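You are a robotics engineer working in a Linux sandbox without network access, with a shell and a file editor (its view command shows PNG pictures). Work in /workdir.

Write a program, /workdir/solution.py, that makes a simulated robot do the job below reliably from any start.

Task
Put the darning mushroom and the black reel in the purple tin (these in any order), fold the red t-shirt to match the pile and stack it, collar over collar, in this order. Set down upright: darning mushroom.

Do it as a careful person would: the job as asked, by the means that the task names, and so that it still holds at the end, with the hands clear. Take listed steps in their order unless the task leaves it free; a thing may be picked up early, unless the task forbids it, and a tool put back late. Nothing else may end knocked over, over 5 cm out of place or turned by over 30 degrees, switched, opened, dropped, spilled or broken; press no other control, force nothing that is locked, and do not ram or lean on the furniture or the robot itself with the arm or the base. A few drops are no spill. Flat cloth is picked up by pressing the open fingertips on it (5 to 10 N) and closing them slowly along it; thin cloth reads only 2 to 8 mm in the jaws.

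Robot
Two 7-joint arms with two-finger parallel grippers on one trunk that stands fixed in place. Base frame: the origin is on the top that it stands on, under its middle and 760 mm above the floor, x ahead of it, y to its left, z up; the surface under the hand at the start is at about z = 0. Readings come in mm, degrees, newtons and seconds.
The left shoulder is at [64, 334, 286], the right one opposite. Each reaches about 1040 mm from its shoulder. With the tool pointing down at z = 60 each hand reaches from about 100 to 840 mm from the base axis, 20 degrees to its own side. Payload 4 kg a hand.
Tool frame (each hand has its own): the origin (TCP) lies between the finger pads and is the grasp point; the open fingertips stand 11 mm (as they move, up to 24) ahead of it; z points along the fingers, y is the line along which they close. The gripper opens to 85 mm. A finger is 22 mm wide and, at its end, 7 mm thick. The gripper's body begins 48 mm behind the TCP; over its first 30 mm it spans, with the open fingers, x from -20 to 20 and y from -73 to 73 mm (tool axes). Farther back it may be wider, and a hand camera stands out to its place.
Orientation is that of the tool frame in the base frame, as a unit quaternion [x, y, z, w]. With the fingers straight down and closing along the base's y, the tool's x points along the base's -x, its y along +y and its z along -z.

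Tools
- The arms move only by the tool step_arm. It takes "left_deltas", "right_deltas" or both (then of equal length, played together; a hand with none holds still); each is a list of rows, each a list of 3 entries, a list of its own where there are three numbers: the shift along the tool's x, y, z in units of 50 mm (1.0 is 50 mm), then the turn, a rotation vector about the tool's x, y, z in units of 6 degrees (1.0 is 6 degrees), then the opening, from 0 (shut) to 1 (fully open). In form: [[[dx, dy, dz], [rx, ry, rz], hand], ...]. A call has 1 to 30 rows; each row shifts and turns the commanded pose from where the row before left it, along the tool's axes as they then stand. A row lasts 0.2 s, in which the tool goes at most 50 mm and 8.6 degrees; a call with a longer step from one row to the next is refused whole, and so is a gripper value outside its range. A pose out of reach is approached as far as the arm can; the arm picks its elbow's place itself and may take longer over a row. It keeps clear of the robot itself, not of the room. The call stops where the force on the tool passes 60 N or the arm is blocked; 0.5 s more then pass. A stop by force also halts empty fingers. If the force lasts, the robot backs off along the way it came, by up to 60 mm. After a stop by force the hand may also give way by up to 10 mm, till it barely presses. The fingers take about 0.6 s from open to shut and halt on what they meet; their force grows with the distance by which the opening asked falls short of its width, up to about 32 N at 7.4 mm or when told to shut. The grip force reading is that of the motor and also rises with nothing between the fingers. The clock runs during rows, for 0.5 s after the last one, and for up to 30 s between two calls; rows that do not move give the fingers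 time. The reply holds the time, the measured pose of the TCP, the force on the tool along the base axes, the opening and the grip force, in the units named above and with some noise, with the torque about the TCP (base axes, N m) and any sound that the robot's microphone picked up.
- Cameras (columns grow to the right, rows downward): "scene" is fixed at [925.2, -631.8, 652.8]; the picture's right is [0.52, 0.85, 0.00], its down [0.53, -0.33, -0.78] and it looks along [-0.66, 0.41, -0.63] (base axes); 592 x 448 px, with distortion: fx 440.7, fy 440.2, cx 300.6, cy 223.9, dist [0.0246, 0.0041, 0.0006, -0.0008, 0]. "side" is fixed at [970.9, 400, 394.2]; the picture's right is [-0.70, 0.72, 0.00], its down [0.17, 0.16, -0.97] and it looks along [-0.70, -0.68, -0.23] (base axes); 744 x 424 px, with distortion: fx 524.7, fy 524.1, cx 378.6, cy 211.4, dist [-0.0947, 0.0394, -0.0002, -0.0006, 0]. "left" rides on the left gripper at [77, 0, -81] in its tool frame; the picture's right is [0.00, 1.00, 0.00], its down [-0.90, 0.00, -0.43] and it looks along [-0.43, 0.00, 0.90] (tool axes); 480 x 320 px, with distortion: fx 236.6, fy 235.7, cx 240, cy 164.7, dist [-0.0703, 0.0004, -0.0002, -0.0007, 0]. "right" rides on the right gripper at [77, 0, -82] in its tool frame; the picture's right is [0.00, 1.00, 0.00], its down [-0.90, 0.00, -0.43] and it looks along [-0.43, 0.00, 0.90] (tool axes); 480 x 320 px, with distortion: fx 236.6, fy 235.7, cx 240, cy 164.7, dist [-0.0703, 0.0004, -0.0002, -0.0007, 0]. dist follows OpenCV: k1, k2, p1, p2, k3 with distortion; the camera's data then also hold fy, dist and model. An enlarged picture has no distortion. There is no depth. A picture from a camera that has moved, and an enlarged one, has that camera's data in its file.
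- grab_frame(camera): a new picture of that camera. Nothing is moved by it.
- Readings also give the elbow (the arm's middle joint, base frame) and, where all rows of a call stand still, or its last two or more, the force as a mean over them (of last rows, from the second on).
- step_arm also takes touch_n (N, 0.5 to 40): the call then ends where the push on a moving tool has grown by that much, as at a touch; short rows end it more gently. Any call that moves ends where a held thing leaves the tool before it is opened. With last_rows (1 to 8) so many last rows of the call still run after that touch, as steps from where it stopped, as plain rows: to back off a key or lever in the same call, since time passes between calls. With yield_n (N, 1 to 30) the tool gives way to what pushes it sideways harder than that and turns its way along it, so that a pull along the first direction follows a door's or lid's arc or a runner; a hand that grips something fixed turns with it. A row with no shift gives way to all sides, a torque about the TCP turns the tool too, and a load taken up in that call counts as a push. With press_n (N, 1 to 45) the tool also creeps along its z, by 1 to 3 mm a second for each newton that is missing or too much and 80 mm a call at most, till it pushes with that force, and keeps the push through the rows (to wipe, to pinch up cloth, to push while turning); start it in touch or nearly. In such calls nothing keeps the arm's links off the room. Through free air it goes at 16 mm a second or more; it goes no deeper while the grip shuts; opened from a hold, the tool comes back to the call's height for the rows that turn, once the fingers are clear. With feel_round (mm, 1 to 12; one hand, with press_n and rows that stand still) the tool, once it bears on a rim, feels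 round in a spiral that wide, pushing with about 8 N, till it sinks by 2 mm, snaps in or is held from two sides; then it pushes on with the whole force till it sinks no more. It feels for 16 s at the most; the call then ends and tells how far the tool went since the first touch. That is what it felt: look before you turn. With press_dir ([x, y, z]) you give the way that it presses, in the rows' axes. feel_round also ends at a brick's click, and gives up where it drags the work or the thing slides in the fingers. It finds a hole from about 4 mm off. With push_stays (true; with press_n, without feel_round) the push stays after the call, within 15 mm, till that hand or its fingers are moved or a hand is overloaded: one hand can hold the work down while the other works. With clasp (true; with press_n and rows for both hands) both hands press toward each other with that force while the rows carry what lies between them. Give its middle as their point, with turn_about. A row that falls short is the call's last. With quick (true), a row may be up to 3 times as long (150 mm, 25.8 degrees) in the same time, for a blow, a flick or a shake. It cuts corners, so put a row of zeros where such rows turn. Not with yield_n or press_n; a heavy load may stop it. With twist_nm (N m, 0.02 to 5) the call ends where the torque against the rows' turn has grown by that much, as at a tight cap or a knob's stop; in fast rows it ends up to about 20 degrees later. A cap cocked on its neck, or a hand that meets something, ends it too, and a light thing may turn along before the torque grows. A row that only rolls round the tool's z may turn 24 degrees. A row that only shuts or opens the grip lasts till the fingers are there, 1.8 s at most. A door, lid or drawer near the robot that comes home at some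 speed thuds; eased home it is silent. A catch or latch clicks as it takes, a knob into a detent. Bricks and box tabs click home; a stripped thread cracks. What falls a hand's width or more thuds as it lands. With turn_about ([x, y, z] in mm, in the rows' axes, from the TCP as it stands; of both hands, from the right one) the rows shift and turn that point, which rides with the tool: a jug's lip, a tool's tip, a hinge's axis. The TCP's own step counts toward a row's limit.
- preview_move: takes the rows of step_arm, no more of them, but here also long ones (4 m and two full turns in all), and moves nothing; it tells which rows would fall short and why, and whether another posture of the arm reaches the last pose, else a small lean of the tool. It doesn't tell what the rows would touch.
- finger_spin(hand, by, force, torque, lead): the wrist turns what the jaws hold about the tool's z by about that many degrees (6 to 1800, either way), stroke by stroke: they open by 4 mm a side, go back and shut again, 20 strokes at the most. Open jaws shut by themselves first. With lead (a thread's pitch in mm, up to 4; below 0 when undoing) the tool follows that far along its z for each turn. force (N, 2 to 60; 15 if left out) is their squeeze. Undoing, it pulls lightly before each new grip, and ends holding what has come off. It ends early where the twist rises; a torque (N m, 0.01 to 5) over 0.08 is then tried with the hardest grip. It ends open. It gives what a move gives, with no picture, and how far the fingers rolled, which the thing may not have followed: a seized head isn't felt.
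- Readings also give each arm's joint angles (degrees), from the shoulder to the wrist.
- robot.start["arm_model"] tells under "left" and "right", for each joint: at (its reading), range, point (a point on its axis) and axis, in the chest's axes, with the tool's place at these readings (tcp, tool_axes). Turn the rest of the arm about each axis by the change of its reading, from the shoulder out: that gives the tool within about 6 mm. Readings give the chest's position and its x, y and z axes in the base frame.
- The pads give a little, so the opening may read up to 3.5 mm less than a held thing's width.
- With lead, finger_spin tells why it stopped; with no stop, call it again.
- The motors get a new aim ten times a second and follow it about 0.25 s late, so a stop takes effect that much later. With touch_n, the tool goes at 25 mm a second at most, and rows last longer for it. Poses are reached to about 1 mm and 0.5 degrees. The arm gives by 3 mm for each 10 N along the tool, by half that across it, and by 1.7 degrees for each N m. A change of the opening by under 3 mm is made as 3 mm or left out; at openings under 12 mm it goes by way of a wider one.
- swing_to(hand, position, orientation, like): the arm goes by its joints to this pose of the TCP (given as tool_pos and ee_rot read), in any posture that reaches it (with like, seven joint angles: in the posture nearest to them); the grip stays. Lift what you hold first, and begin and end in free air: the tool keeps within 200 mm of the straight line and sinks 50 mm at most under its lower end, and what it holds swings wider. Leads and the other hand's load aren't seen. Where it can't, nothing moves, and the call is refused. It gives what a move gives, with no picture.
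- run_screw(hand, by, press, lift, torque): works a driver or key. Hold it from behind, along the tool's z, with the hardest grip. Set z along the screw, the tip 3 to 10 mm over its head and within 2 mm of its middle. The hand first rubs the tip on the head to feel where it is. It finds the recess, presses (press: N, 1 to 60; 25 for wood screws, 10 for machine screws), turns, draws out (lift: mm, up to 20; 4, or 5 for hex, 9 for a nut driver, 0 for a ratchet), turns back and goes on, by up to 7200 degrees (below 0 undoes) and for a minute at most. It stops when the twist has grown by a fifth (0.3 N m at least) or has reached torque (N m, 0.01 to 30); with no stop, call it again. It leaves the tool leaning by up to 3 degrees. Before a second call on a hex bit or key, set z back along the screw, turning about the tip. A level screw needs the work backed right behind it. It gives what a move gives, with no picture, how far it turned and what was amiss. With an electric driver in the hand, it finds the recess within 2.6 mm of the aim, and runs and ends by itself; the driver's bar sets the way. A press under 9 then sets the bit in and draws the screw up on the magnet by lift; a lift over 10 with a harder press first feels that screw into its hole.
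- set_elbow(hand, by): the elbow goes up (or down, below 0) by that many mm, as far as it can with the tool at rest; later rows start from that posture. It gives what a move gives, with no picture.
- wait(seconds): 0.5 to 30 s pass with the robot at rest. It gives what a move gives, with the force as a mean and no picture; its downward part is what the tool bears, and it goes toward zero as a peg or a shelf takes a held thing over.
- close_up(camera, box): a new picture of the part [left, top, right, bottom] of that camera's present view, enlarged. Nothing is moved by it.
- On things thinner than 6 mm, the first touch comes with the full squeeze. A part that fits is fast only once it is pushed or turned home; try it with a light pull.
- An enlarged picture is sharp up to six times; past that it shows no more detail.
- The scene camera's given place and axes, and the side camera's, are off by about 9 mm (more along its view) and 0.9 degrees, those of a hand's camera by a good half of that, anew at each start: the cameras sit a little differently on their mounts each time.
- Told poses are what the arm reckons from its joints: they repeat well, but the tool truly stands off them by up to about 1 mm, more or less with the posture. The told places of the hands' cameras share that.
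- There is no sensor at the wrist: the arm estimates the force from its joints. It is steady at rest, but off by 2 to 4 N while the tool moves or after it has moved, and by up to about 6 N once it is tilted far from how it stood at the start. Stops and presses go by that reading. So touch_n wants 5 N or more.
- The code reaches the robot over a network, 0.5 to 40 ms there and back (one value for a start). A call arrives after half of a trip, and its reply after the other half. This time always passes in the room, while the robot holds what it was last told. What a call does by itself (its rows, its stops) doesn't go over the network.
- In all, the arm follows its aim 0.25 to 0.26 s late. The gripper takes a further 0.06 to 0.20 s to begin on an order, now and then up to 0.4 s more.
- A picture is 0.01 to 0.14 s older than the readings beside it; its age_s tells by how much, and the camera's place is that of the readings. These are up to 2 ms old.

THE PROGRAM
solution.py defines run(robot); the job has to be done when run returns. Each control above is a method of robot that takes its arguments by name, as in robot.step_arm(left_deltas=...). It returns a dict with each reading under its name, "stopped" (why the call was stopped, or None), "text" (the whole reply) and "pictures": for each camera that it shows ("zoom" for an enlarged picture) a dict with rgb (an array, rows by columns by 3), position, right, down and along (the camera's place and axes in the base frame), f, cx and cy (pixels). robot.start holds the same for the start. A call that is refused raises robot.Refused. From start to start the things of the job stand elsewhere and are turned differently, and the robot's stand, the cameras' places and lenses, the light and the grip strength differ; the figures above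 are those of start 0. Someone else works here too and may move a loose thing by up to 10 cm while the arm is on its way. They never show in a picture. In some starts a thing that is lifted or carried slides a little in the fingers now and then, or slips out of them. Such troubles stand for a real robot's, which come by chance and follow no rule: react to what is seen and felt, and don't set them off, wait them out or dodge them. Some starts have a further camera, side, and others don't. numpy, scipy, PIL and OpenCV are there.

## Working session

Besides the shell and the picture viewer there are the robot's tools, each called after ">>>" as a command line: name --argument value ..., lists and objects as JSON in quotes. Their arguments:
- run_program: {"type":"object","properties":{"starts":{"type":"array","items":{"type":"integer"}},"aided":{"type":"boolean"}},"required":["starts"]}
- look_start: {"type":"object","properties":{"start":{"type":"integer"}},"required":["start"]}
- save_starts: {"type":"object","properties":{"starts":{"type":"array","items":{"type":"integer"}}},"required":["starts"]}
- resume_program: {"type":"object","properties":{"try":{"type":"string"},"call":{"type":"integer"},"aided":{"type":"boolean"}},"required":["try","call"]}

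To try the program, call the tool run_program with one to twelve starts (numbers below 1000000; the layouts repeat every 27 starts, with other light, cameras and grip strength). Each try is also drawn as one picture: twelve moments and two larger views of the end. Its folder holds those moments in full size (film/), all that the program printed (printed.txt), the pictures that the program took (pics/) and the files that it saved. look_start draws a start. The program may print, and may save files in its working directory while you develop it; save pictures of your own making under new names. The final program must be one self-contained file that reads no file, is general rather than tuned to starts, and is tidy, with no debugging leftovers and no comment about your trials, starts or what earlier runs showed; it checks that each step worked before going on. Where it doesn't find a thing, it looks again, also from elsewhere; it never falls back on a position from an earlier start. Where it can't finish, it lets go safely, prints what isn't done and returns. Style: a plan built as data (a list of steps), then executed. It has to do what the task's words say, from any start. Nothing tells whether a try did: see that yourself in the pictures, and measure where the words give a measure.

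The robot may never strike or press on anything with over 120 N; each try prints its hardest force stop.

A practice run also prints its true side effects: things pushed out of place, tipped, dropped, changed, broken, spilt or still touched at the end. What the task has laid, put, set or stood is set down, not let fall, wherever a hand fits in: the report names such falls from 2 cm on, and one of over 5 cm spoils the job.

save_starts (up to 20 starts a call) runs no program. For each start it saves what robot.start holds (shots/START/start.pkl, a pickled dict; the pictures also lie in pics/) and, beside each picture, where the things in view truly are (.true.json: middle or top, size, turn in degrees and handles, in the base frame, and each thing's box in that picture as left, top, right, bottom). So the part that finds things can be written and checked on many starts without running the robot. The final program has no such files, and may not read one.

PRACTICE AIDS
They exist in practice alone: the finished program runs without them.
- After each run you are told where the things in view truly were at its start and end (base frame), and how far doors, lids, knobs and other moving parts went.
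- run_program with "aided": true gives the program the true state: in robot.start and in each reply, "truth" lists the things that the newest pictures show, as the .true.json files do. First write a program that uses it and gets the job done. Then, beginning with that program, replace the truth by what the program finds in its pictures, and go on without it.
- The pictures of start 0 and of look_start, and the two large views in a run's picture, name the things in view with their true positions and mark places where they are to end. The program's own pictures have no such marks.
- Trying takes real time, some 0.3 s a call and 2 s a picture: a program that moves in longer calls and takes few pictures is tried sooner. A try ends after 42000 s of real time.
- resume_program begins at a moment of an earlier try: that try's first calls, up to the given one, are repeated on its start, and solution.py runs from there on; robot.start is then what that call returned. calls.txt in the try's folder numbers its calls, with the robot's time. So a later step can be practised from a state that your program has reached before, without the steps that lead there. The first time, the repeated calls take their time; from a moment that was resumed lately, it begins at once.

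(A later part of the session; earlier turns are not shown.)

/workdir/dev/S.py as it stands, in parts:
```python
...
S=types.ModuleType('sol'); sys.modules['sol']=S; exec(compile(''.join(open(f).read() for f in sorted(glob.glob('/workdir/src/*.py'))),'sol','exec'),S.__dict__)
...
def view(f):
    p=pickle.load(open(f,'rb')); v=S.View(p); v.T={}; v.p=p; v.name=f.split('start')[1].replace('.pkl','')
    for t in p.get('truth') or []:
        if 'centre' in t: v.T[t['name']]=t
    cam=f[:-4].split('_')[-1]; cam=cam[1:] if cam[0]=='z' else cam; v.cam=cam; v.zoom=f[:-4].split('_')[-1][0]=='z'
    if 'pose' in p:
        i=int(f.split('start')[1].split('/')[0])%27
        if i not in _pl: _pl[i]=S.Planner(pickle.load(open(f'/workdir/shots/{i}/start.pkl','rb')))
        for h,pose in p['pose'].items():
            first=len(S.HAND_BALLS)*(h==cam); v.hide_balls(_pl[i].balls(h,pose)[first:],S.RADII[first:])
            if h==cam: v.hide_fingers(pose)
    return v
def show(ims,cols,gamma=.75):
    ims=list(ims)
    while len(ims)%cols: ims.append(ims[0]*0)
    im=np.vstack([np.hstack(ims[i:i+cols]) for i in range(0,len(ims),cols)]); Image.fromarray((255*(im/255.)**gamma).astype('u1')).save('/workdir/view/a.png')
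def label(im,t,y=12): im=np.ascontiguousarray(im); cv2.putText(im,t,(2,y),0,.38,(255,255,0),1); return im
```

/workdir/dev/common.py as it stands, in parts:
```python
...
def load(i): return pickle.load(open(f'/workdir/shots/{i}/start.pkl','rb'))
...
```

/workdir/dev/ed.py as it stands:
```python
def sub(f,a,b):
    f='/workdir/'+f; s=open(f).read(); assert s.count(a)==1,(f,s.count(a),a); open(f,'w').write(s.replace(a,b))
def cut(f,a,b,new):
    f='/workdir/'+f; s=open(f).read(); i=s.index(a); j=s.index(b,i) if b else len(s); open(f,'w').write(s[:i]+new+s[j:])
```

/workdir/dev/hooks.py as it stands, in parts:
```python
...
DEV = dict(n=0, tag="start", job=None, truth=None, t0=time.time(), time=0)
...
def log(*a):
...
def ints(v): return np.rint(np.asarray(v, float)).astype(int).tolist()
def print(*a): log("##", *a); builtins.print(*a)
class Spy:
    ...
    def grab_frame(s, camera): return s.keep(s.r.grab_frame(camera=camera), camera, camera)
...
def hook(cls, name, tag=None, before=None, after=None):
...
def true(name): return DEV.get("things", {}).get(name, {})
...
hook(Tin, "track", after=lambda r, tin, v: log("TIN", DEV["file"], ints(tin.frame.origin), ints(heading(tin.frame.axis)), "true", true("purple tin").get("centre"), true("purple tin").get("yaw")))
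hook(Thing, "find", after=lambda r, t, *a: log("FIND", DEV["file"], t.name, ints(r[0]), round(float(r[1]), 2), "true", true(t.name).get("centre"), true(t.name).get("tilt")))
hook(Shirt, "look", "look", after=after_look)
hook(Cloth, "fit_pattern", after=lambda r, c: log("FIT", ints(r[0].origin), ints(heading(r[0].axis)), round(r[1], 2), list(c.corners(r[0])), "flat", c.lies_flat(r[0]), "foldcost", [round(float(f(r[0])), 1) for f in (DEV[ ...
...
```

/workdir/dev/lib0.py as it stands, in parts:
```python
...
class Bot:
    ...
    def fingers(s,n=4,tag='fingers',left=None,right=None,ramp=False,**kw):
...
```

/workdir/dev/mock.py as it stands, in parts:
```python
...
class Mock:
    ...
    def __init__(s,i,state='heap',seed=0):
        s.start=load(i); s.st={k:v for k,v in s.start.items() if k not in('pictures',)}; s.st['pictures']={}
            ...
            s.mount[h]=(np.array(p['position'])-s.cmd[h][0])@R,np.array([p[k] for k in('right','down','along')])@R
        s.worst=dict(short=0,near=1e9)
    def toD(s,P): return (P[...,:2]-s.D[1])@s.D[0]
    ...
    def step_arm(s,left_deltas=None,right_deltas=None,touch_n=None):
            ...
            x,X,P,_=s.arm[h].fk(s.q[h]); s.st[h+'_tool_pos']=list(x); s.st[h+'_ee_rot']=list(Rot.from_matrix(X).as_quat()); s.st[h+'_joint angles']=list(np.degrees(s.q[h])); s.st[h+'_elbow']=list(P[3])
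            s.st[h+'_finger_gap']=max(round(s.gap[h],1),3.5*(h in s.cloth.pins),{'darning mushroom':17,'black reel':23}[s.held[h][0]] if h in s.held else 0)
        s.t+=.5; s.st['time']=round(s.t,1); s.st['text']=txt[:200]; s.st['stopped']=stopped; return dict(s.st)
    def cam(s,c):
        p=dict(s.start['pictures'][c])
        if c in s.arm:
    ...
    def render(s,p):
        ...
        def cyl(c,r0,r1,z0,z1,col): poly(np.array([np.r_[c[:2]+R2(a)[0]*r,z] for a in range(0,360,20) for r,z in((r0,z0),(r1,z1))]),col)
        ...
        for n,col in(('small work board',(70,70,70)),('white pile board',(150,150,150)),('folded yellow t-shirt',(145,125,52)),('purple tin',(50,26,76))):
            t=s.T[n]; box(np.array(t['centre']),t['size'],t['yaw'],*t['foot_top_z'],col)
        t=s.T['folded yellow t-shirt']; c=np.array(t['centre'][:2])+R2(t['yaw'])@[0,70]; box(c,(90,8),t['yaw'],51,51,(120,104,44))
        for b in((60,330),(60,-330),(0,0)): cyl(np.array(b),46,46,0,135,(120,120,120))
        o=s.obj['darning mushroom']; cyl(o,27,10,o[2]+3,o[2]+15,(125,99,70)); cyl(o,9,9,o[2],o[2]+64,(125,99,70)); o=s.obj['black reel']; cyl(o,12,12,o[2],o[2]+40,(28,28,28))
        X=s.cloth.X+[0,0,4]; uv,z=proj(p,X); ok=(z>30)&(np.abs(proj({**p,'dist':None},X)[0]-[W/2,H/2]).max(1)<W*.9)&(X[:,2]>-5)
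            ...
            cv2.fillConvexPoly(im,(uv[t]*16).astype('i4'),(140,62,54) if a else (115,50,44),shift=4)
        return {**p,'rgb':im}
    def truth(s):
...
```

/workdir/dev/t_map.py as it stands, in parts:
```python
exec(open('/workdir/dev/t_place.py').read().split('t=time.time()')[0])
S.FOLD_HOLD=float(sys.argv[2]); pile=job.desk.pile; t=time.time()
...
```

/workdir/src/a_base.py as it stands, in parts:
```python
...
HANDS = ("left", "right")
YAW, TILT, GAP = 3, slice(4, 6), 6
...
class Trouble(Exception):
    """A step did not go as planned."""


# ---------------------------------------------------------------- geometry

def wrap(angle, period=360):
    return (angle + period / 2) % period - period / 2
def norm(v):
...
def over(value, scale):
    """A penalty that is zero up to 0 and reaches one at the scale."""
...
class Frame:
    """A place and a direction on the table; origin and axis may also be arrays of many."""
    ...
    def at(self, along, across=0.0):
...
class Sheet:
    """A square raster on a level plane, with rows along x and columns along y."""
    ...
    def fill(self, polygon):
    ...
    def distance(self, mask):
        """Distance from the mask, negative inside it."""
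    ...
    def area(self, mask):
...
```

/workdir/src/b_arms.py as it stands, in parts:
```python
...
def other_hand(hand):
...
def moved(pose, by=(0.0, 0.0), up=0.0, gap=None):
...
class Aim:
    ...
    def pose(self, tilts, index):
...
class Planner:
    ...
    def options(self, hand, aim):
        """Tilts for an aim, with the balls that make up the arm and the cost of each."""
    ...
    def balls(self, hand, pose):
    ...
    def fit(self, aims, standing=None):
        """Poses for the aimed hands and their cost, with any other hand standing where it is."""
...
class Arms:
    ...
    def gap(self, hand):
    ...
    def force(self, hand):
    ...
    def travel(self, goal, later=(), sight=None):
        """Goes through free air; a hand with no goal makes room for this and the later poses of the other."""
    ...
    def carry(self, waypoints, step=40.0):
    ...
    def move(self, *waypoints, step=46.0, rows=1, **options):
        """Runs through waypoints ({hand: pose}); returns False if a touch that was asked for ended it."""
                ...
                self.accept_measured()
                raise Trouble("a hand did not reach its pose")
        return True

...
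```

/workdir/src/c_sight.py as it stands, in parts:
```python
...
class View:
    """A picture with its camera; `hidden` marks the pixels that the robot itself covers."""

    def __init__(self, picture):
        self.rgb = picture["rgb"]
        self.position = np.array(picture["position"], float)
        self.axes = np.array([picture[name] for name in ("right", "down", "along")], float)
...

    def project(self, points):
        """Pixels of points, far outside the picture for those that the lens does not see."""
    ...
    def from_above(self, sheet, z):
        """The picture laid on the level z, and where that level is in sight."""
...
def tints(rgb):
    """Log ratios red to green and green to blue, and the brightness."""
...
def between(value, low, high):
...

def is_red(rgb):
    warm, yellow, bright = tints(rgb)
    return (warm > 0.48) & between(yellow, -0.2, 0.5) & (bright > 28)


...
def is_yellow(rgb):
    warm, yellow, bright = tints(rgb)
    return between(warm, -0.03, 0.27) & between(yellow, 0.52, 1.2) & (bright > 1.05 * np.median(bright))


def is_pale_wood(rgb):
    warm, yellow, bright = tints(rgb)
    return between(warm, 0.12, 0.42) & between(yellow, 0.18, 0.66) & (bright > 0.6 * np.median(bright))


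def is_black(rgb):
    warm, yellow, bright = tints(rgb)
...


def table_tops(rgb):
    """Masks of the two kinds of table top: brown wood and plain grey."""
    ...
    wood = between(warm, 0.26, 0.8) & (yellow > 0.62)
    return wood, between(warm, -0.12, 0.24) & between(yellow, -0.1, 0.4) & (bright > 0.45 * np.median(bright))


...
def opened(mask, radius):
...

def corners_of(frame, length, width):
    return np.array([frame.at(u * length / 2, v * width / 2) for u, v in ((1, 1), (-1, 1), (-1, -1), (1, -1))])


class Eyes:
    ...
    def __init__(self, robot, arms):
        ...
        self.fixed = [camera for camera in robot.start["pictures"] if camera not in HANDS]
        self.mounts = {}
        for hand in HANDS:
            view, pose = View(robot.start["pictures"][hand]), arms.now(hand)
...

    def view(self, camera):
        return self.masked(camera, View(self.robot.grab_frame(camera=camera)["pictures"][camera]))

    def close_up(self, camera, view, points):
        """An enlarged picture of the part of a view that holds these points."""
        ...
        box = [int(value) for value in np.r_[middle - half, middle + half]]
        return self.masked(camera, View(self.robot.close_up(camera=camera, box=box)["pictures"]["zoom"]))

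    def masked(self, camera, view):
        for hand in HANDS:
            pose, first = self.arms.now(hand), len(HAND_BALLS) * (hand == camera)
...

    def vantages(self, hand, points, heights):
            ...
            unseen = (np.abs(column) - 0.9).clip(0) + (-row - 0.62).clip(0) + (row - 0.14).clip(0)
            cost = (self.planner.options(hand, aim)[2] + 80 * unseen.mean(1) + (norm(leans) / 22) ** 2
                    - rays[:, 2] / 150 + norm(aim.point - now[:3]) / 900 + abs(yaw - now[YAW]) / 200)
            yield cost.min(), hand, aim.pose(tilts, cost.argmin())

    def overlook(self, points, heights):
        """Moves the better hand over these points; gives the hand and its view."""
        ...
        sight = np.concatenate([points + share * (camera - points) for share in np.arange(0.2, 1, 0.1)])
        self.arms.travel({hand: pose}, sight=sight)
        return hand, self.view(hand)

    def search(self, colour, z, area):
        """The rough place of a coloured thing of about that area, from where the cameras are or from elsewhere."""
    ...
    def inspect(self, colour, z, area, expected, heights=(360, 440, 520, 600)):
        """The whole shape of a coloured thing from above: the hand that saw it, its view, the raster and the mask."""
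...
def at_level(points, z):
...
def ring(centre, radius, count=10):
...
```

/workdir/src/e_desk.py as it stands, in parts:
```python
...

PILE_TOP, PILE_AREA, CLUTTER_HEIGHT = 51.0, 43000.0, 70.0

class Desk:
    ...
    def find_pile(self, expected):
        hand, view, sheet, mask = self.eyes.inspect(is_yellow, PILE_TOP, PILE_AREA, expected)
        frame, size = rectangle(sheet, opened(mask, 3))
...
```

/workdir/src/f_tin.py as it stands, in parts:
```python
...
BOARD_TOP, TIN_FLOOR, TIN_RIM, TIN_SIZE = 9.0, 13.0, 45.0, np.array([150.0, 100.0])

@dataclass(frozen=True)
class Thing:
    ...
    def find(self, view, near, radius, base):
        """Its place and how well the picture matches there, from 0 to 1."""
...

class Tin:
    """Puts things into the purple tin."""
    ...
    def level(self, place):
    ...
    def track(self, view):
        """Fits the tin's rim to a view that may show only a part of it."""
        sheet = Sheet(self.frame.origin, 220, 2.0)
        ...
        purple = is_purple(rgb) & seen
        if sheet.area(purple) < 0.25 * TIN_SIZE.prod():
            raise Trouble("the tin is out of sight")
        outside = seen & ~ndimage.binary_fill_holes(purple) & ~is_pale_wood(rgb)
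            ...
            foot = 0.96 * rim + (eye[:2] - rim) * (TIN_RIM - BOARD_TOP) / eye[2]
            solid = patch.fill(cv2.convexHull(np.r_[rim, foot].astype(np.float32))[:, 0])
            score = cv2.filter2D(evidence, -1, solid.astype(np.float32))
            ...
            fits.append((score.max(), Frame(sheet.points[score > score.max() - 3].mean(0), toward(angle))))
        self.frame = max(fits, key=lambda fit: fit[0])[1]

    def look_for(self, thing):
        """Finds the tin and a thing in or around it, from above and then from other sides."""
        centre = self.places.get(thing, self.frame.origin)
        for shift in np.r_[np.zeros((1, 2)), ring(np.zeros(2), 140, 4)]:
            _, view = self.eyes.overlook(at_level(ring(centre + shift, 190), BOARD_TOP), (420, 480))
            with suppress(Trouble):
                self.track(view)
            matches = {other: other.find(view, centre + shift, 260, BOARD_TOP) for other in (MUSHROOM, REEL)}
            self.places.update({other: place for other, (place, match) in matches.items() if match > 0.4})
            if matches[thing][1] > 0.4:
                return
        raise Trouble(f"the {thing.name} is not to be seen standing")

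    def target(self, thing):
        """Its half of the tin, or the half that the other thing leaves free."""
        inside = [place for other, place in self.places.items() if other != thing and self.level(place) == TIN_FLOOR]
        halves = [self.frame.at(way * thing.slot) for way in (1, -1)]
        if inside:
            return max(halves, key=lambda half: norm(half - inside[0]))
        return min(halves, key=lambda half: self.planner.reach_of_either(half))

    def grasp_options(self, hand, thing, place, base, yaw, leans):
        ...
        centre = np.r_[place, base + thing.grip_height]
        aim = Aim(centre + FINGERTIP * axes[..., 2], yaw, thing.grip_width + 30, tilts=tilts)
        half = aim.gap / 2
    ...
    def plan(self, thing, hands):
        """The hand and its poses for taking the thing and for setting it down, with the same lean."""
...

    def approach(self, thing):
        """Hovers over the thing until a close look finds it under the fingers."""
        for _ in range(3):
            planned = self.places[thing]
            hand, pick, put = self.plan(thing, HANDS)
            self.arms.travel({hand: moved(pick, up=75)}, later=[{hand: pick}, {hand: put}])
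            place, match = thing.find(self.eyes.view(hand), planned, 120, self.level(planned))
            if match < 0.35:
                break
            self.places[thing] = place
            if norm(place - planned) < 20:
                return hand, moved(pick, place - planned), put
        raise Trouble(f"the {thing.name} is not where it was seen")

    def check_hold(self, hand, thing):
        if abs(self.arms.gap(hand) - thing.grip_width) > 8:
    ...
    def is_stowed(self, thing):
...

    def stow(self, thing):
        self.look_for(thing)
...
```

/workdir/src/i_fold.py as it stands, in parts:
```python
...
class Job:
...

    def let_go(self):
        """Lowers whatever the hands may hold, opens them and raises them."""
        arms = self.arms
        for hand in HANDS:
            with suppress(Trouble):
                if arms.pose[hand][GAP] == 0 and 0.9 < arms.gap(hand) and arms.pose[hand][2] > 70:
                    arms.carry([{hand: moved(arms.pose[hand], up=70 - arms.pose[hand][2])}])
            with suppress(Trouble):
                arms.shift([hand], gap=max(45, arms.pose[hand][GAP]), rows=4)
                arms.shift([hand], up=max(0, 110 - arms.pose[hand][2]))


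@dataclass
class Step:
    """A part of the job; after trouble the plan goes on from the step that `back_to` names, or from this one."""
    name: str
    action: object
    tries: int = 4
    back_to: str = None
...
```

```bash
cd /workdir; python3 - <<'E'
import sys; sys.path.insert(0,'dev')
from ed import *
sub('src/c_sight.py','''    def __init__(self, picture):
        self.rgb = picture["rgb"]
''','''    def __init__(self, picture, gains=1.0):
        self.rgb = (picture["rgb"] * gains).astype(np.float32)
''')
sub('src/c_sight.py','''def is_red(rgb):''','''def white_gains(rgb):
    """Gains for red, green and blue that make the greyish parts of a picture grey."""
    warm, yellow, bright = tints(rgb)
    greyish = between(warm, -0.16, 0.2) & between(yellow, -0.16, 0.24) & (bright > 45)
    return np.exp([-np.median(warm[greyish]), 0, np.median(yellow[greyish])]) if greyish.any() else 1.0


def is_red(rgb):''')
sub('src/c_sight.py','return (warm > 0.48) & between(yellow, -0.2, 0.5) & (bright > 28)','return (warm > 0.48) & between(yellow, -0.2, 0.46) & (bright > 24)')
sub('src/c_sight.py','return between(warm, -0.03, 0.27) & between(yellow, 0.52, 1.2) & (bright > 1.05 * np.median(bright))','return between(warm, -0.02, 0.25) & between(yellow, 0.5, 1.15) & (bright > 0.55 * np.median(bright))')
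sub('src/c_sight.py','return between(warm, 0.12, 0.42) & between(yellow, 0.18, 0.66) & (bright > 0.6 * np.median(bright))','return between(warm, 0.12, 0.42) & between(yellow, 0.1, 0.52) & (bright > 25)')
cut('src/c_sight.py','def is_black(rgb):','def table_tops','')
sub('src/c_sight.py','between(warm, -0.12, 0.24) & between(yellow, -0.1, 0.4)','between(warm, -0.1, 0.22) & between(yellow, -0.12, 0.36)')
sub('src/c_sight.py','''        self.mounts = {}
''','''        self.gains = {camera: white_gains(picture["rgb"]) for camera, picture in robot.start["pictures"].items()}
        self.mounts = {}
''')
sub('src/c_sight.py','self.masked(camera, View(self.robot.grab_frame(camera=camera)["pictures"][camera]))','self.prepared(camera, self.robot.grab_frame(camera=camera)["pictures"][camera])')
sub('src/c_sight.py','self.masked(camera, View(self.robot.close_up(camera=camera, box=box)["pictures"]["zoom"]))','self.prepared(camera, self.robot.close_up(camera=camera, box=box)["pictures"]["zoom"])')
sub('src/c_sight.py','''    def masked(self, camera, view):
''','''    def prepared(self, camera, picture):
        view = View(picture, self.gains[camera])
''')
sub('src/c_sight.py','''            cost = (self.planner.options(hand, aim)[2] + 80 * unseen.mean(1) + (norm(leans) / 22) ** 2
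''','''            _, balls, cost = self.planner.options(hand, aim)
            cost += over(200 - norm(balls[..., :2] - self.planner.shoulder[other_hand(hand)][:2]).min(1), 50)
            cost = (cost + 80 * unseen.mean(1) + (norm(leans) / 22) ** 2
''')
sub('src/c_sight.py','''        self.arms.travel({hand: pose}, sight=sight)
''','''        with suppress(Shortfall):
            self.arms.travel({hand: pose}, sight=sight)
''')
sub('src/a_base.py','''    """A step did not go as planned."""
''','''    """A step did not go as planned."""


class Shortfall(Trouble):
    """An arm did not get to where it was sent."""
''')
sub('src/b_arms.py','raise Trouble("a hand did not reach its pose")','raise Shortfall("a hand did not reach its pose")')
sub('src/e_desk.py','PILE_TOP, PILE_AREA, CLUTTER_HEIGHT = 51.0, 43000.0, 70.0','PILE_TOP, PILE_EDGE, PILE_AREA, CLUTTER_HEIGHT = 51.0, 42.0, 40000.0, 70.0')
sub('src/e_desk.py','self.eyes.inspect(is_yellow, PILE_TOP, PILE_AREA, expected)','self.eyes.inspect(is_yellow, PILE_EDGE, PILE_AREA, expected)')
cut('src/f_tin.py','@dataclass(frozen=True)','class Tin:','''MATCH = 0.62
MUSHROOM_PROFILE = ((0, 26), (6, 27), (15, 10), (64, 11))
REEL_RINGS = ((0, 2, 4, 5, 6.5, 9.5, 11.5, 12.5), (-0.7, -0.55, 0.9, 0.6, -0.3, -0.3, 0.8, 0.85))


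def find_mushroom(view, near, radius, base):
    """Its place, by the outline that it has in this view when it stands, and the match from 0 to 1."""
    sheet, patch, place = Sheet(near, radius + 70, 1.5), Sheet((0, 0), 120, 1.5), near
    rgb, seen = view.from_above(sheet, base)
    evidence = opened(is_pale_wood(rgb) & seen, 3).astype(np.float32)
    for reach in (radius, 15):
        eye = view.position - np.r_[place, base]
        rims = [(ring(np.zeros(2), r, 16) * eye[2] - eye[:2] * h) / (eye[2] - h) for h, r in MUSHROOM_PROFILE]
        solid = np.any([patch.fill(convex_hull(np.r_[a, b])) for a, b in zip(rims, rims[1:])], 0)
        around = between(patch.distance(solid), 2, 11)
        score = cv2.filter2D(evidence, -1, (solid / solid.sum() - around / around.sum()).astype(np.float32))
        score[norm(sheet.points - place) > reach] = -1
        place = sheet.points[score > score.max() - 0.02].mean(0)
    return place, score.max()


def find_reel(view, near, radius, base):
    """Its place, by the light and dark rings on its top, and the match from 0 to 1."""
    sheet, radii = Sheet(near, radius + 15, 0.75), norm(Sheet((0, 0), 12.75, 0.75).points)
    rgb, seen = view.from_above(sheet, base + 40)
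    light, (warm, yellow, _) = np.log(rgb.sum(-1) + 9), tints(rgb)
    weights = (radii < 12.5) / np.maximum(radii, 2)
    weights /= weights.sum()
    rings = np.interp(radii, *REEL_RINGS)
    rings -= (weights * rings).sum()

    def mean(image, factor=1.0):
        return cv2.filter2D(image.astype(np.float32), -1, (weights * factor).astype(np.float32))

    score = mean(light, rings) / np.sqrt((mean(light ** 2) - mean(light) ** 2 + 0.01) * (weights * rings ** 2).sum())
    score[(norm(sheet.points - near) > radius) | (mean(seen) < 0.6) | (mean(np.hypot(warm, yellow)) > 0.35)] = 0
    return sheet.points.reshape(-1, 2)[score.argmax()], score.max()


@dataclass(frozen=True)
class Thing:
    """A round thing that stands upright; its profile lists (height, radius) from the foot up."""
    name: str
    find: object
    profile: tuple
    grip_height: float
    grip_width: float

    def obstacles(self, place, base):
        return [(place, radius, base + height) for height, radius in self.profile[1:]]


MUSHROOM = Thing("darning mushroom", find_mushroom, MUSHROOM_PROFILE, 50, 21)
REEL = Thing("black reel", find_reel, ((0, 13), (40, 13)), 33, 25)


''')
sub('src/c_sight.py','def corners_of(','''def convex_hull(points):
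    return cv2.convexHull(points.astype(np.float32))[:, 0]


def corners_of(''')
sub('dev/S.py','v=S.View(p);','''cam=f[:-4].split('_')[-1].lstrip('z'); st=int(f.split('start')[1].split('/')[0]); gp=f'/workdir/shots/{st}/start.pkl'
    v=S.View(p,S.white_gains(pickle.load(open(gp,'rb'))['pictures'][cam]['rgb']) if os.path.exists(gp) and WB else 1.);''')
sub('dev/S.py','_pl={}','_pl={}; WB=True')
sub('dev/S.py',"im=np.vstack([np.hstack(ims[i:i+cols]) for i in range(0,len(ims),cols)]);","im=np.vstack([np.hstack(ims[i:i+cols]) for i in range(0,len(ims),cols)]).clip(0,255);")
E
cat > /tmp/t.py <<'E'
import sys; sys.path.insert(0,'/workdir/dev')
from S import *
R={}
for d in sorted(glob.glob('/workdir/runs/010_*')):
    for f in sorted(glob.glob(d+'/p*pkl')):
        if not any(k in f for k in('things','approach','stow')): continue
        v=view(f)
        for th in(S.MUSHROOM,S.REEL):
            if th.name not in v.T: continue
            t=v.T[th.name]; c=np.array(t['centre']); base=t['foot_top_z'][0]
            if base>15: continue
            sh=S.Sheet(c,30,2.); vis=v.from_above(sh,base+(40 if th is S.REEL else 5))[1][9:22,9:22].mean(); far=S.norm(v.position-c)>330
            p,m=th.find(v,c[:2],20,base)
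            px=v.project(np.array([c+[0,0,k] for k in(-30,0,30)])).astype(int)
            for q in px: cv2.circle(v.hidden,tuple(int(x) for x in q),int(240*34/S.norm(v.position-c)),1,-1)
            p2,m2=th.find(v,c[:2],260,9)
            R.setdefault((th.name,far),[]).append((round(float(m),2) if vis>.8 else None,round(float(m2),2),int(S.norm(p-c[:2])),v.name[:8]))
for k,L in R.items():
    T=sorted((x[0],x[2],x[3]) for x in L if x[0] is not None); print(k,len(T),'true low',T[:7],'median',T[len(T)//2][0],'err',np.percentile([t[1] for t in T],[50,90,100])); print('    false high',sorted((x[1],x[3]) for x in L)[-4:])
E
python3 /tmp/t.py
```

```text
('darning mushroom', np.True_) 62 true low [(0.5, 11, '11/p028_'), (0.5, 12, '11/p022_'), (0.51, 5, '8/p024_t'), (0.52, 11, '11/p023_'), (0.52, 11, '5/p027_t'), (0.53, 11, '4/p032_t'), (0.56, 11, '4/p021_t')] median 0.79 err [ 4. 11. 12.]
    false high [(0.43, '1/p024_t'), (0.45, '1/p020_t'), (0.57, '1/p013_t'), (0.67, '11/p017_')]
('black reel', np.True_) 58 true low [(0.44, 1, '19/p023_'), (0.48, 2, '25/p015_'), (0.49, 7, '8/p024_t'), (0.53, 7, '4/p021_t'), (0.54, 3, '11/p023_'), (0.54, 6, '4/p020_t'), (0.55, 2, '19/p007_')] median 0.73 err [ 5.  8. 11.]
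    false high [(0.34, '25/p007_'), (0.35, '16/p007_'), (0.36, '8/p007_t'), (0.39, '13/p007_')]
('darning mushroom', np.False_) 47 true low [(0.5, 4, '3/p022_a'), (0.56, 14, '9/p024_a'), (0.63, 4, '16/p014_'), (0.63, 15, '9/p016_a'), (0.7, 9, '9/p031_s'), (0.7, 12, '9/p014_a'), (0.7, 13, '9/p015_a')] median 0.83 err [ 4.   9.8 15. ]
    false high [(0.52, '9/p032_s'), (0.55, '11/p030_'), (0.56, '1/p014_a'), (0.59, '4/p010_s')]
('black reel', np.False_) 26 true low [(0.62, 4, '5/p009_s'), (0.67, 9, '9/p029_a'), (0.67, 10, '9/p032_s'), (0.72, 3, '5/p010_s'), (0.72, 10, '9/p030_a'), (0.73, 4, '16/p009_'), (0.73, 15, '9/p028_a')] median 0.85 err [ 3.   9.5 15. ]
    false high [(0.34, '9/p016_a'), (0.35, '3/p009_s'), (0.36, '5/p008_a'), (0.38, '16/p008_')]
```

```bash
cd /workdir; sed -i 's|(solid / solid.sum() - around / around.sum())|(solid / solid.sum() - 2 * around / around.sum())|; s|around = between(patch.distance(solid), 2, 11)|around = between(patch.distance(solid), 4, 15)|' src/f_tin.py; sed -i 's/for th in(S.MUSHROOM,S.REEL)/for th in(S.MUSHROOM,)/' /tmp/t.py; python3 /tmp/t.py; python3 - <<'E'
import sys; sys.path.insert(0,'/workdir/dev')
from S import *
ims=[]
for f in '11/p017','1/p013','4/p010','1/p014','3/p022','8/p024':
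    v=view(glob.glob(f'/workdir/runs/010_start{f}*pkl')[0]); im=v.rgb.copy(); m=S.is_pale_wood(im); im[m]=im[m]*[.6,1.5,.6]; ims.append(label(im,f))
show(ims,3)
E
```

```text
('darning mushroom', np.True_) 62 true low [(0.5, 9, '11/p028_'), (0.5, 10, '11/p022_'), (0.51, 5, '8/p024_t'), (0.52, 11, '11/p023_'), (0.52, 11, '5/p027_t'), (0.53, 10, '4/p032_t'), (0.56, 10, '4/p021_t')] median 0.79 err [ 4. 10. 11.]
    false high [(0.34, '1/p024_t'), (0.41, '1/p020_t'), (0.47, '1/p013_t'), (0.68, '11/p017_')]
('darning mushroom', np.False_) 47 true low [(0.5, 4, '3/p022_a'), (0.56, 15, '9/p024_a'), (0.63, 4, '16/p014_'), (0.63, 15, '9/p016_a'), (0.7, 9, '9/p031_s'), (0.7, 12, '9/p014_a'), (0.7, 13, '9/p015_a')] median 0.83 err [ 4.   9.8 15. ]
    false high [(0.43, '0/p014_s'), (0.45, '4/p010_s'), (0.52, '9/p032_s'), (0.57, '11/p030_')]
```

View /workdir/view/a.png

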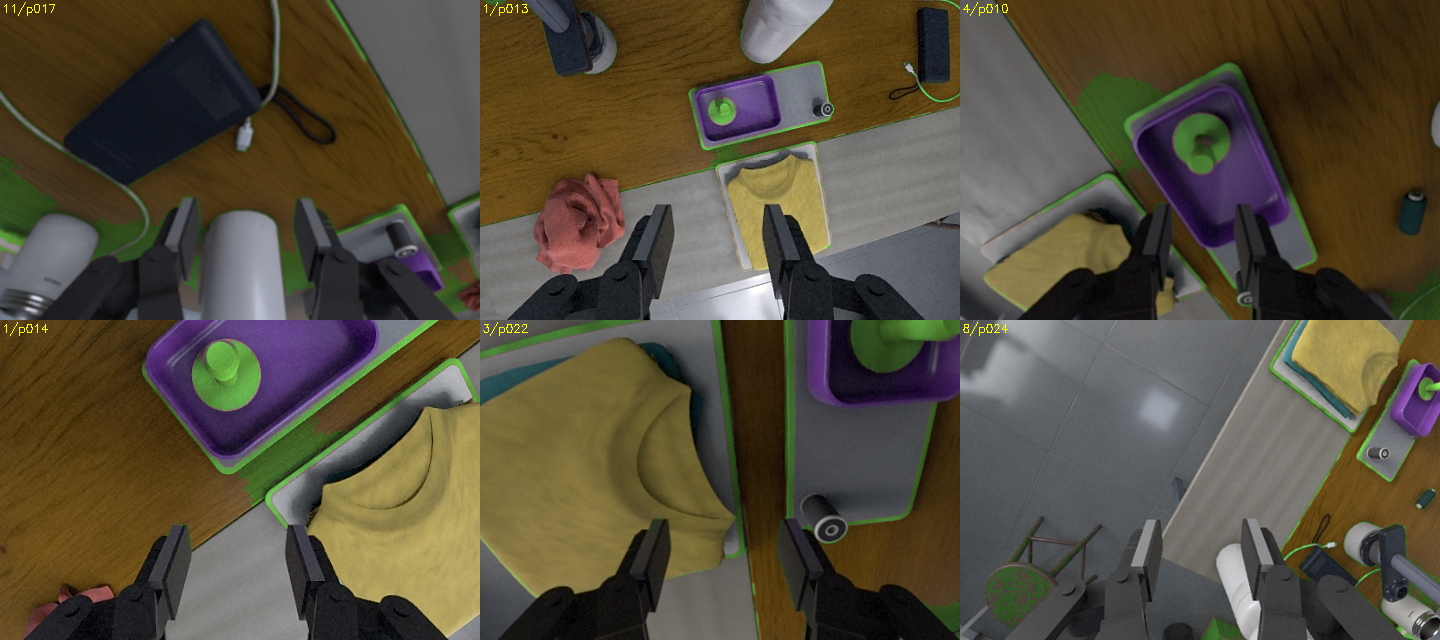

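```bash
cd /workdir; python3 - <<'E'
import sys; sys.path.insert(0,'dev')
from ed import *
sub('src/c_sight.py','between(yellow, 0.1, 0.52) & (bright > 25)','between(yellow, 0.1, 0.46) & (bright > 25)')
sub('src/f_tin.py','MATCH = 0.62','MATCH, SLOT, HOVER = 0.58, 31.0, 47.0')
sub('src/f_tin.py','''        """Fits the tin's rim to a view that may show only a part of it."""''','''        """Fits the tin's rim to a view that may show only a part of it; tells whether it shows enough."""''')
sub('src/f_tin.py','''        if sheet.area(purple) < 0.25 * TIN_SIZE.prod():
            raise Trouble("the tin is out of sight")''','''        if sheet.area(purple) < 0.09 * TIN_SIZE.prod():
            return False''')
sub('src/f_tin.py','patch.fill(cv2.convexHull(np.r_[rim, foot].astype(np.float32))[:, 0])','patch.fill(convex_hull(np.r_[rim, foot]))')
sub('src/f_tin.py','''        self.frame = max(fits, key=lambda fit: fit[0])[1]
''','''        self.frame = max(fits, key=lambda fit: fit[0])[1]
        return True

    def locate(self, thing, view, near, radius):
        """Notes the thing's place if this view shows it standing; tells whether it does."""
        place, match = thing.find(view, near, radius, self.level(near))
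        if match > MATCH:
            self.places[thing] = thing.find(view, place, 15, self.level(place))[0]
        return match > MATCH
''')
cut('src/f_tin.py','    def look_for(self','    def target(','''    def look_for(self, thing):
        """Finds the tin and a thing in or around it, from above and then from other sides."""
        centre = self.places.get(thing, self.frame.origin)
        for shift in np.r_[np.zeros((1, 2)), ring(np.zeros(2), 150, 4)]:
            hand, view = self.eyes.overlook(at_level(ring(centre + shift, 190), BOARD_TOP), (420, 480))
            if not self.track(view):
                self.frame.origin = self.eyes.search(is_purple, TIN_RIM, TIN_SIZE.prod())
                continue
            for other in (MUSHROOM, REEL):
                guess = other.find(view, self.frame.origin, 290, BOARD_TOP)[0]
                for spot in [guess] + list(ring(self.frame.origin, 130, 6)) * (other == thing):
                    close = self.eyes.close_up(hand, view, at_level(ring(spot, 100), BOARD_TOP))
                    if self.locate(other, close, spot, 150):
                        found = other
                        break
                if found == thing:
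                    return
        raise Trouble(f"the {thing.name} is not to be seen standing")

''')
cut('src/f_tin.py','    def look_for(self','    def target(','''    def look_closely(self, thing, hand, view, others=()):
        """Enlarges the likeliest part of a view, and then the other parts, till one shows the thing."""
        spots = [thing.find(view, self.frame.origin, 290, BOARD_TOP)[0], *others]
        return any(self.locate(thing, self.eyes.close_up(hand, view, at_level(ring(spot, 100), BOARD_TOP)), spot, 150)
                   for spot in spots)

    def look_for(self, thing):
        """Finds the tin and a thing in or around it, from above and then from other sides."""
        for shift in np.r_[np.zeros((1, 2)), ring(np.zeros(2), 150, 4)]:
            centre = (self.places.get(thing, self.frame.origin) + self.frame.origin) / 2 + shift
            hand, view = self.eyes.overlook(at_level(ring(centre, 180), BOARD_TOP), (420, 480))
            if not self.track(view):
                self.frame = Frame(self.eyes.search(is_purple, TIN_RIM, TIN_SIZE.prod()), self.frame.axis)
            elif self.look_closely(thing, hand, view, ring(self.frame.origin, 140, 5)):
                self.look_closely(REEL if thing == MUSHROOM else MUSHROOM, hand, view)
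                return
        raise Trouble(f"the {thing.name} is not to be seen standing")

''')
sub('src/f_tin.py','self.frame.at(way * thing.slot)','self.frame.at(way * SLOT)')
sub('src/f_tin.py','thing.grip_width + 30, tilts=tilts','thing.grip_width + 28, tilts=tilts')
cut('src/f_tin.py','    def approach(self','    def check_hold','''    def approach(self, thing):
        """Hovers just over the thing until a last look finds it under the fingers."""
        for _ in range(3):
            planned = self.places[thing]
            hand, pick, put = self.plan(thing, HANDS)
            self.arms.travel({hand: moved(pick, up=HOVER)}, later=[{hand: pick}, {hand: put}])
            if not self.locate(thing, self.eyes.view(hand), planned, 70):
                break
            if norm(self.places[thing] - planned) < 18:
                return hand, moved(pick, self.places[thing] - planned), put
        raise Trouble(f"the {thing.name} is not where it was seen")

''')
cut('src/f_tin.py','    def stow(self',None,'''    def pick_up(self, thing, hand, pick):
        arms = self.arms
        arms.move({hand: moved(pick, up=HOVER)}, {hand: moved(pick, up=12)}, {hand: pick}, step=25)
        if abs(arms.gap(hand) - pick[GAP]) > 3 or norm(arms.force(hand)) > 15:
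            arms.shift([hand], up=HOVER + 20)
            raise Trouble(f"a finger has met the {thing.name}")
        arms.shift([hand], gap=thing.grip_width + 6)
        arms.shift([hand], gap=0)
        self.check_hold(hand, thing)

    def set_down(self, thing, hand, put):
        """Carries the held thing low over the rim and stands it on the floor of the tin, wherever that now is."""
        arms, target, clear = self.arms, self.target(thing), TIN_RIM + 14 - TIN_FLOOR
        arms.move({hand: moved(arms.pose[hand], up=clear + 4)}, {hand: moved(put, up=clear)}, step=22)
        self.check_hold(hand, thing)
        if not self.track(self.eyes.view(hand)):
            arms.carry([{hand: moved(put, up=clear + 130)}])
            if not self.track(self.eyes.view(hand)):
                raise Trouble("the tin is out of sight")
        put = moved(put, self.target(thing) - target)
        arms.move({hand: moved(put, up=clear)}, {hand: moved(put, up=12)}, step=15)
        arms.move({hand: moved(put, up=-14)}, step=3, touch_n=5)
        arms.shift([hand], gap=thing.grip_width + 14, rows=3)
        arms.shift([hand], up=90, step=25)

    def stow(self, thing):
        self.look_for(thing)
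        if not self.is_stowed(thing):
            hand, pick, put = self.approach(thing)
            self.pick_up(thing, hand, pick)
            self.set_down(thing, hand, moved(put, gap=0))
            if not self.locate(thing, self.eyes.view(hand), self.target(thing), 40):
                self.look_for(thing)
        if not self.is_stowed(thing):
            raise Trouble(f"the {thing.name} is not seen standing in the tin")


''')
cut('src/i_fold.py','    def let_go(self):','@dataclass\nclass Step','''    def let_go(self):
        """Lowers whatever the hands may hold till they touch, opens them and raises them."""
        arms = self.arms
        holding = [hand for hand in HANDS if arms.pose[hand][GAP] == 0 and arms.gap(hand) > 0.9]
        with suppress(Trouble):
            if holding:
                arms.carry([{hand: moved(arms.pose[hand], up=min(0, 90 - arms.pose[hand][2])) for hand in holding}])
                arms.move({hand: moved(arms.pose[hand], up=min(0, 15 - arms.pose[hand][2])) for hand in holding},
                          step=5, touch_n=6)
        for hand in HANDS:
            with suppress(Trouble):
                if arms.pose[hand][GAP] < 40:
                    arms.shift([hand], gap=42)
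                if arms.pose[hand][2] < 110:
                    arms.shift([hand], up=110 - arms.pose[hand][2])


''')
cut('dev/hooks.py','hook(Thing, "find"','hook(Shirt, "look"','''hook(Tin, "locate", after=lambda r, tin, t, v, near, radius: log("FIND", DEV["file"], t.name, r, ints(tin.places.get(t, [0, 0])), round(float(t.find(v, tin.places[t], 15, tin.level(tin.places[t]))[1]), 2) if r else "", "true", true(t.name).get("centre"), true(t.name).get("tilt")))
''')
sub('dev/mock.py',"cyl(o,12,12,o[2],o[2]+40,(28,28,28))","cyl(o,12,12,o[2],o[2]+40,(28,28,28)); [cyl(o,r,r,o[2]+40,o[2]+40,(c,c,c)) for r,c in((12.7,150),(10.4,40),(5.5,150),(3,25))]")
sub('dev/mock.py',"{'darning mushroom':17,'black reel':23}","{'darning mushroom':21,'black reel':24}")
sub('dev/mock.py',"return {**p,'rgb':im}","return {**p,'rgb':(im/s.gains[p['cam']]).astype('u1')}")
sub('dev/mock.py',"p=dict(s.start['pictures'][c])","p=dict(s.start['pictures'][c]); p['cam']=c")
sub('dev/mock.py',"        s.worst=dict(","        s.gains={c:sys.modules['sol'].white_gains(p['rgb']) for c,p in s.start['pictures'].items()}\n        s.worst=dict(")
E
grep -h -B1 -A1 'g2[3-7]\.' runs/010_start16/log.txt | tail -8 | cut -c1-120
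./build.sh dev/hooks.py dev/x1.py; (OMP_NUM_THREADS=1 python3 dev/mock.py 1 > /tmp/m1.txt 2>&1 &  OMP_NUM_THREADS=1 python3 dev/mock.py 0 > /tmp/m0.txt 2>&1; wait); cat /tmp/m1.txt /tmp/m0.txt | cut -c1-150 | uniq -c; grep -h '^FIND\|^TIN\|^DESK\|  !' mock/m_start[01]/log.txt | sed 's/np.float64//g'| cut -c1-140 | head -40
```

```text
--
  . stow t=58.8 n1 [3s] r [222 420 19 78 3 12] e1 F[1 0 0] g32.3 j[75 70 -9 36 10 62 -4]
  . stow t=60.5 n4 [7s] r [222 420 19 78 3 12] e1 F[0 0 0] g25.0 j[75 70 -9 36 10 62 -4]
  . stow t=63.3 n11 [9s] r [185 280 69 93 -1 12] e1 F[0 1 0] g25.0 j[68 47 -15 80 12 43 7]
TIN p013_stow_right.pkl [185, 247] -90 true [185.0, 245.0, 27.0] 90.0
  . stow t=65.0 n4 [7s] r [185 284 35 93 -1 12] e1 F[0 1 1] g25.0 j[69 50 -14 81 12 39 6]
  . stow t=66.7 n8 [7s] r [185 284 11 93 -1 12] e12 F[0 0 2] g25.0 j[69 51 -14 81 13 37 6]
  ! stopped in row 6 (right hand): the force on the tool changed by as much as was asked; the commanded pose now lies on
      1 spread the shirt face down: the shirt does not come to lie flat
      1 spread the shirt face down: the cloth is not where it was seen
      4 spread the shirt face down: the shirt does not come to lie flat
      1 not done: spread the shirt face down; fold in its left side; fold in its right side; fold up its hem; stack it on the pile
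      1 sim 1879 calls 727 wall 193 {'short': 0, 'near': np.float64(40.80528979445362)}
      3 spread the shirt face down: the shirt does not come to lie flat
      1 spread the shirt face down: a hand did not reach its pose
      2 spread the shirt face down: the shirt does not come to lie flat
      1 not done: spread the shirt face down; fold in its left side; fold in its right side; fold up its hem; stack it on the pile
      1 sim 1842 calls 739 wall 186 {'short': np.float64(193.89882597266907), 'near': np.float64(113.64861049037421)}
DESK [442, -13] 46 [235, 193] true None None places 1292
TIN p007_things_left.pkl [313, -192] -45 true None None
FIND p008_things_zleft.pkl darning mushroom True [200, -119] 0.93 true [(199.0), (-119.0), (9.0)] 0
FIND p009_things_zleft.pkl black reel True [221, -47] 0.91 true [(221.0), (-47.0), (9.0)] 0
FIND p010_approach_left.pkl darning mushroom True [200, -120] 0.91 true [(199.0), (-119.0), (9.0)] 0
TIN p011_stow_left.pkl [313, -194] -45 true None None
FIND p012_stow_left.pkl darning mushroom True [335, -216] 0.86 true [(333.0), (-214.0), (11.0)] 0
TIN p013_things_left.pkl [311, -190] -45 true None None
FIND p014_things_zleft.pkl black reel True [221, -47] 0.91 true [(221.0), (-47.0), (9.0)] 0
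FIND p015_things_zleft.pkl darning mushroom True [333, -213] 0.89 true [(333.0), (-214.0), (11.0)] 0
FIND p016_approach_left.pkl black reel True [221, -47] 0.89 true [(221.0), (-47.0), (9.0)] 0
TIN p017_stow_left.pkl [311, -190] -45 true None None
FIND p018_stow_left.pkl black reel True [289, -168] 0.91 true [(288.0), (-168.0), (11.0)] 0
  ! row 13 arms 114; 
  ! left 17 short 42 7 q[ 43  74   9  11 -30 106 -45]; left 18 short 143 24 q[ 43  82   8  11 -32 115 -60]; left 19 short 194 29 q[ 44  88  
  ! left 0 short 119 20 q[ 44  84   9  11 -32 115 -63]; left 1 short 66 12 q[ 45  78   9  11 -30 115 -60]; left 2 short 7 1 q[ 45  70   9  1
DESK [406, 282] 1 [235, 194] true None None places 679
TIN p007_things_right.pkl [184, 244] -90 true None None
FIND p008_things_zright.pkl darning mushroom True [157, 374] 0.93 true [(157.0), (375.0), (9.0)] 0
FIND p009_things_zright.pkl black reel True [223, 410] 0.92 true [(223.0), (410.0), (9.0)] 0
FIND p010_approach_right.pkl darning mushroom True [157, 375] 0.92 true [(157.0), (375.0), (9.0)] 0
TIN p011_stow_right.pkl [186, 244] -90 true None None
FIND p012_stow_right.pkl darning mushroom True [186, 213] 0.76 true [(187.0), (213.0), (11.0)] 0
TIN p013_things_right.pkl [185, 244] -90 true None None
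FIND p014_things_zright.pkl black reel True [223, 410] 0.91 true [(223.0), (410.0), (9.0)] 0
FIND p015_things_zright.pkl darning mushroom True [187, 214] 0.92 true [(187.0), (213.0), (11.0)] 0
FIND p016_approach_right.pkl black reel True [223, 410] 0.91 true [(223.0), (410.0), (9.0)] 0
TIN p017_stow_right.pkl [185, 246] -90 true None None
FIND p018_stow_right.pkl black reel True [185, 278] 0.89 true [(186.0), (277.0), (11.0)] 0
  ! row 11 arms 113; row 12 arms 113; 
  ! row 8 arms 94; row 9 arms 54; row 10 arms 41; row 11 arms 71; row 12 arms 114; 
  ! row 13 arms 106; row 14 arms 115; 
```

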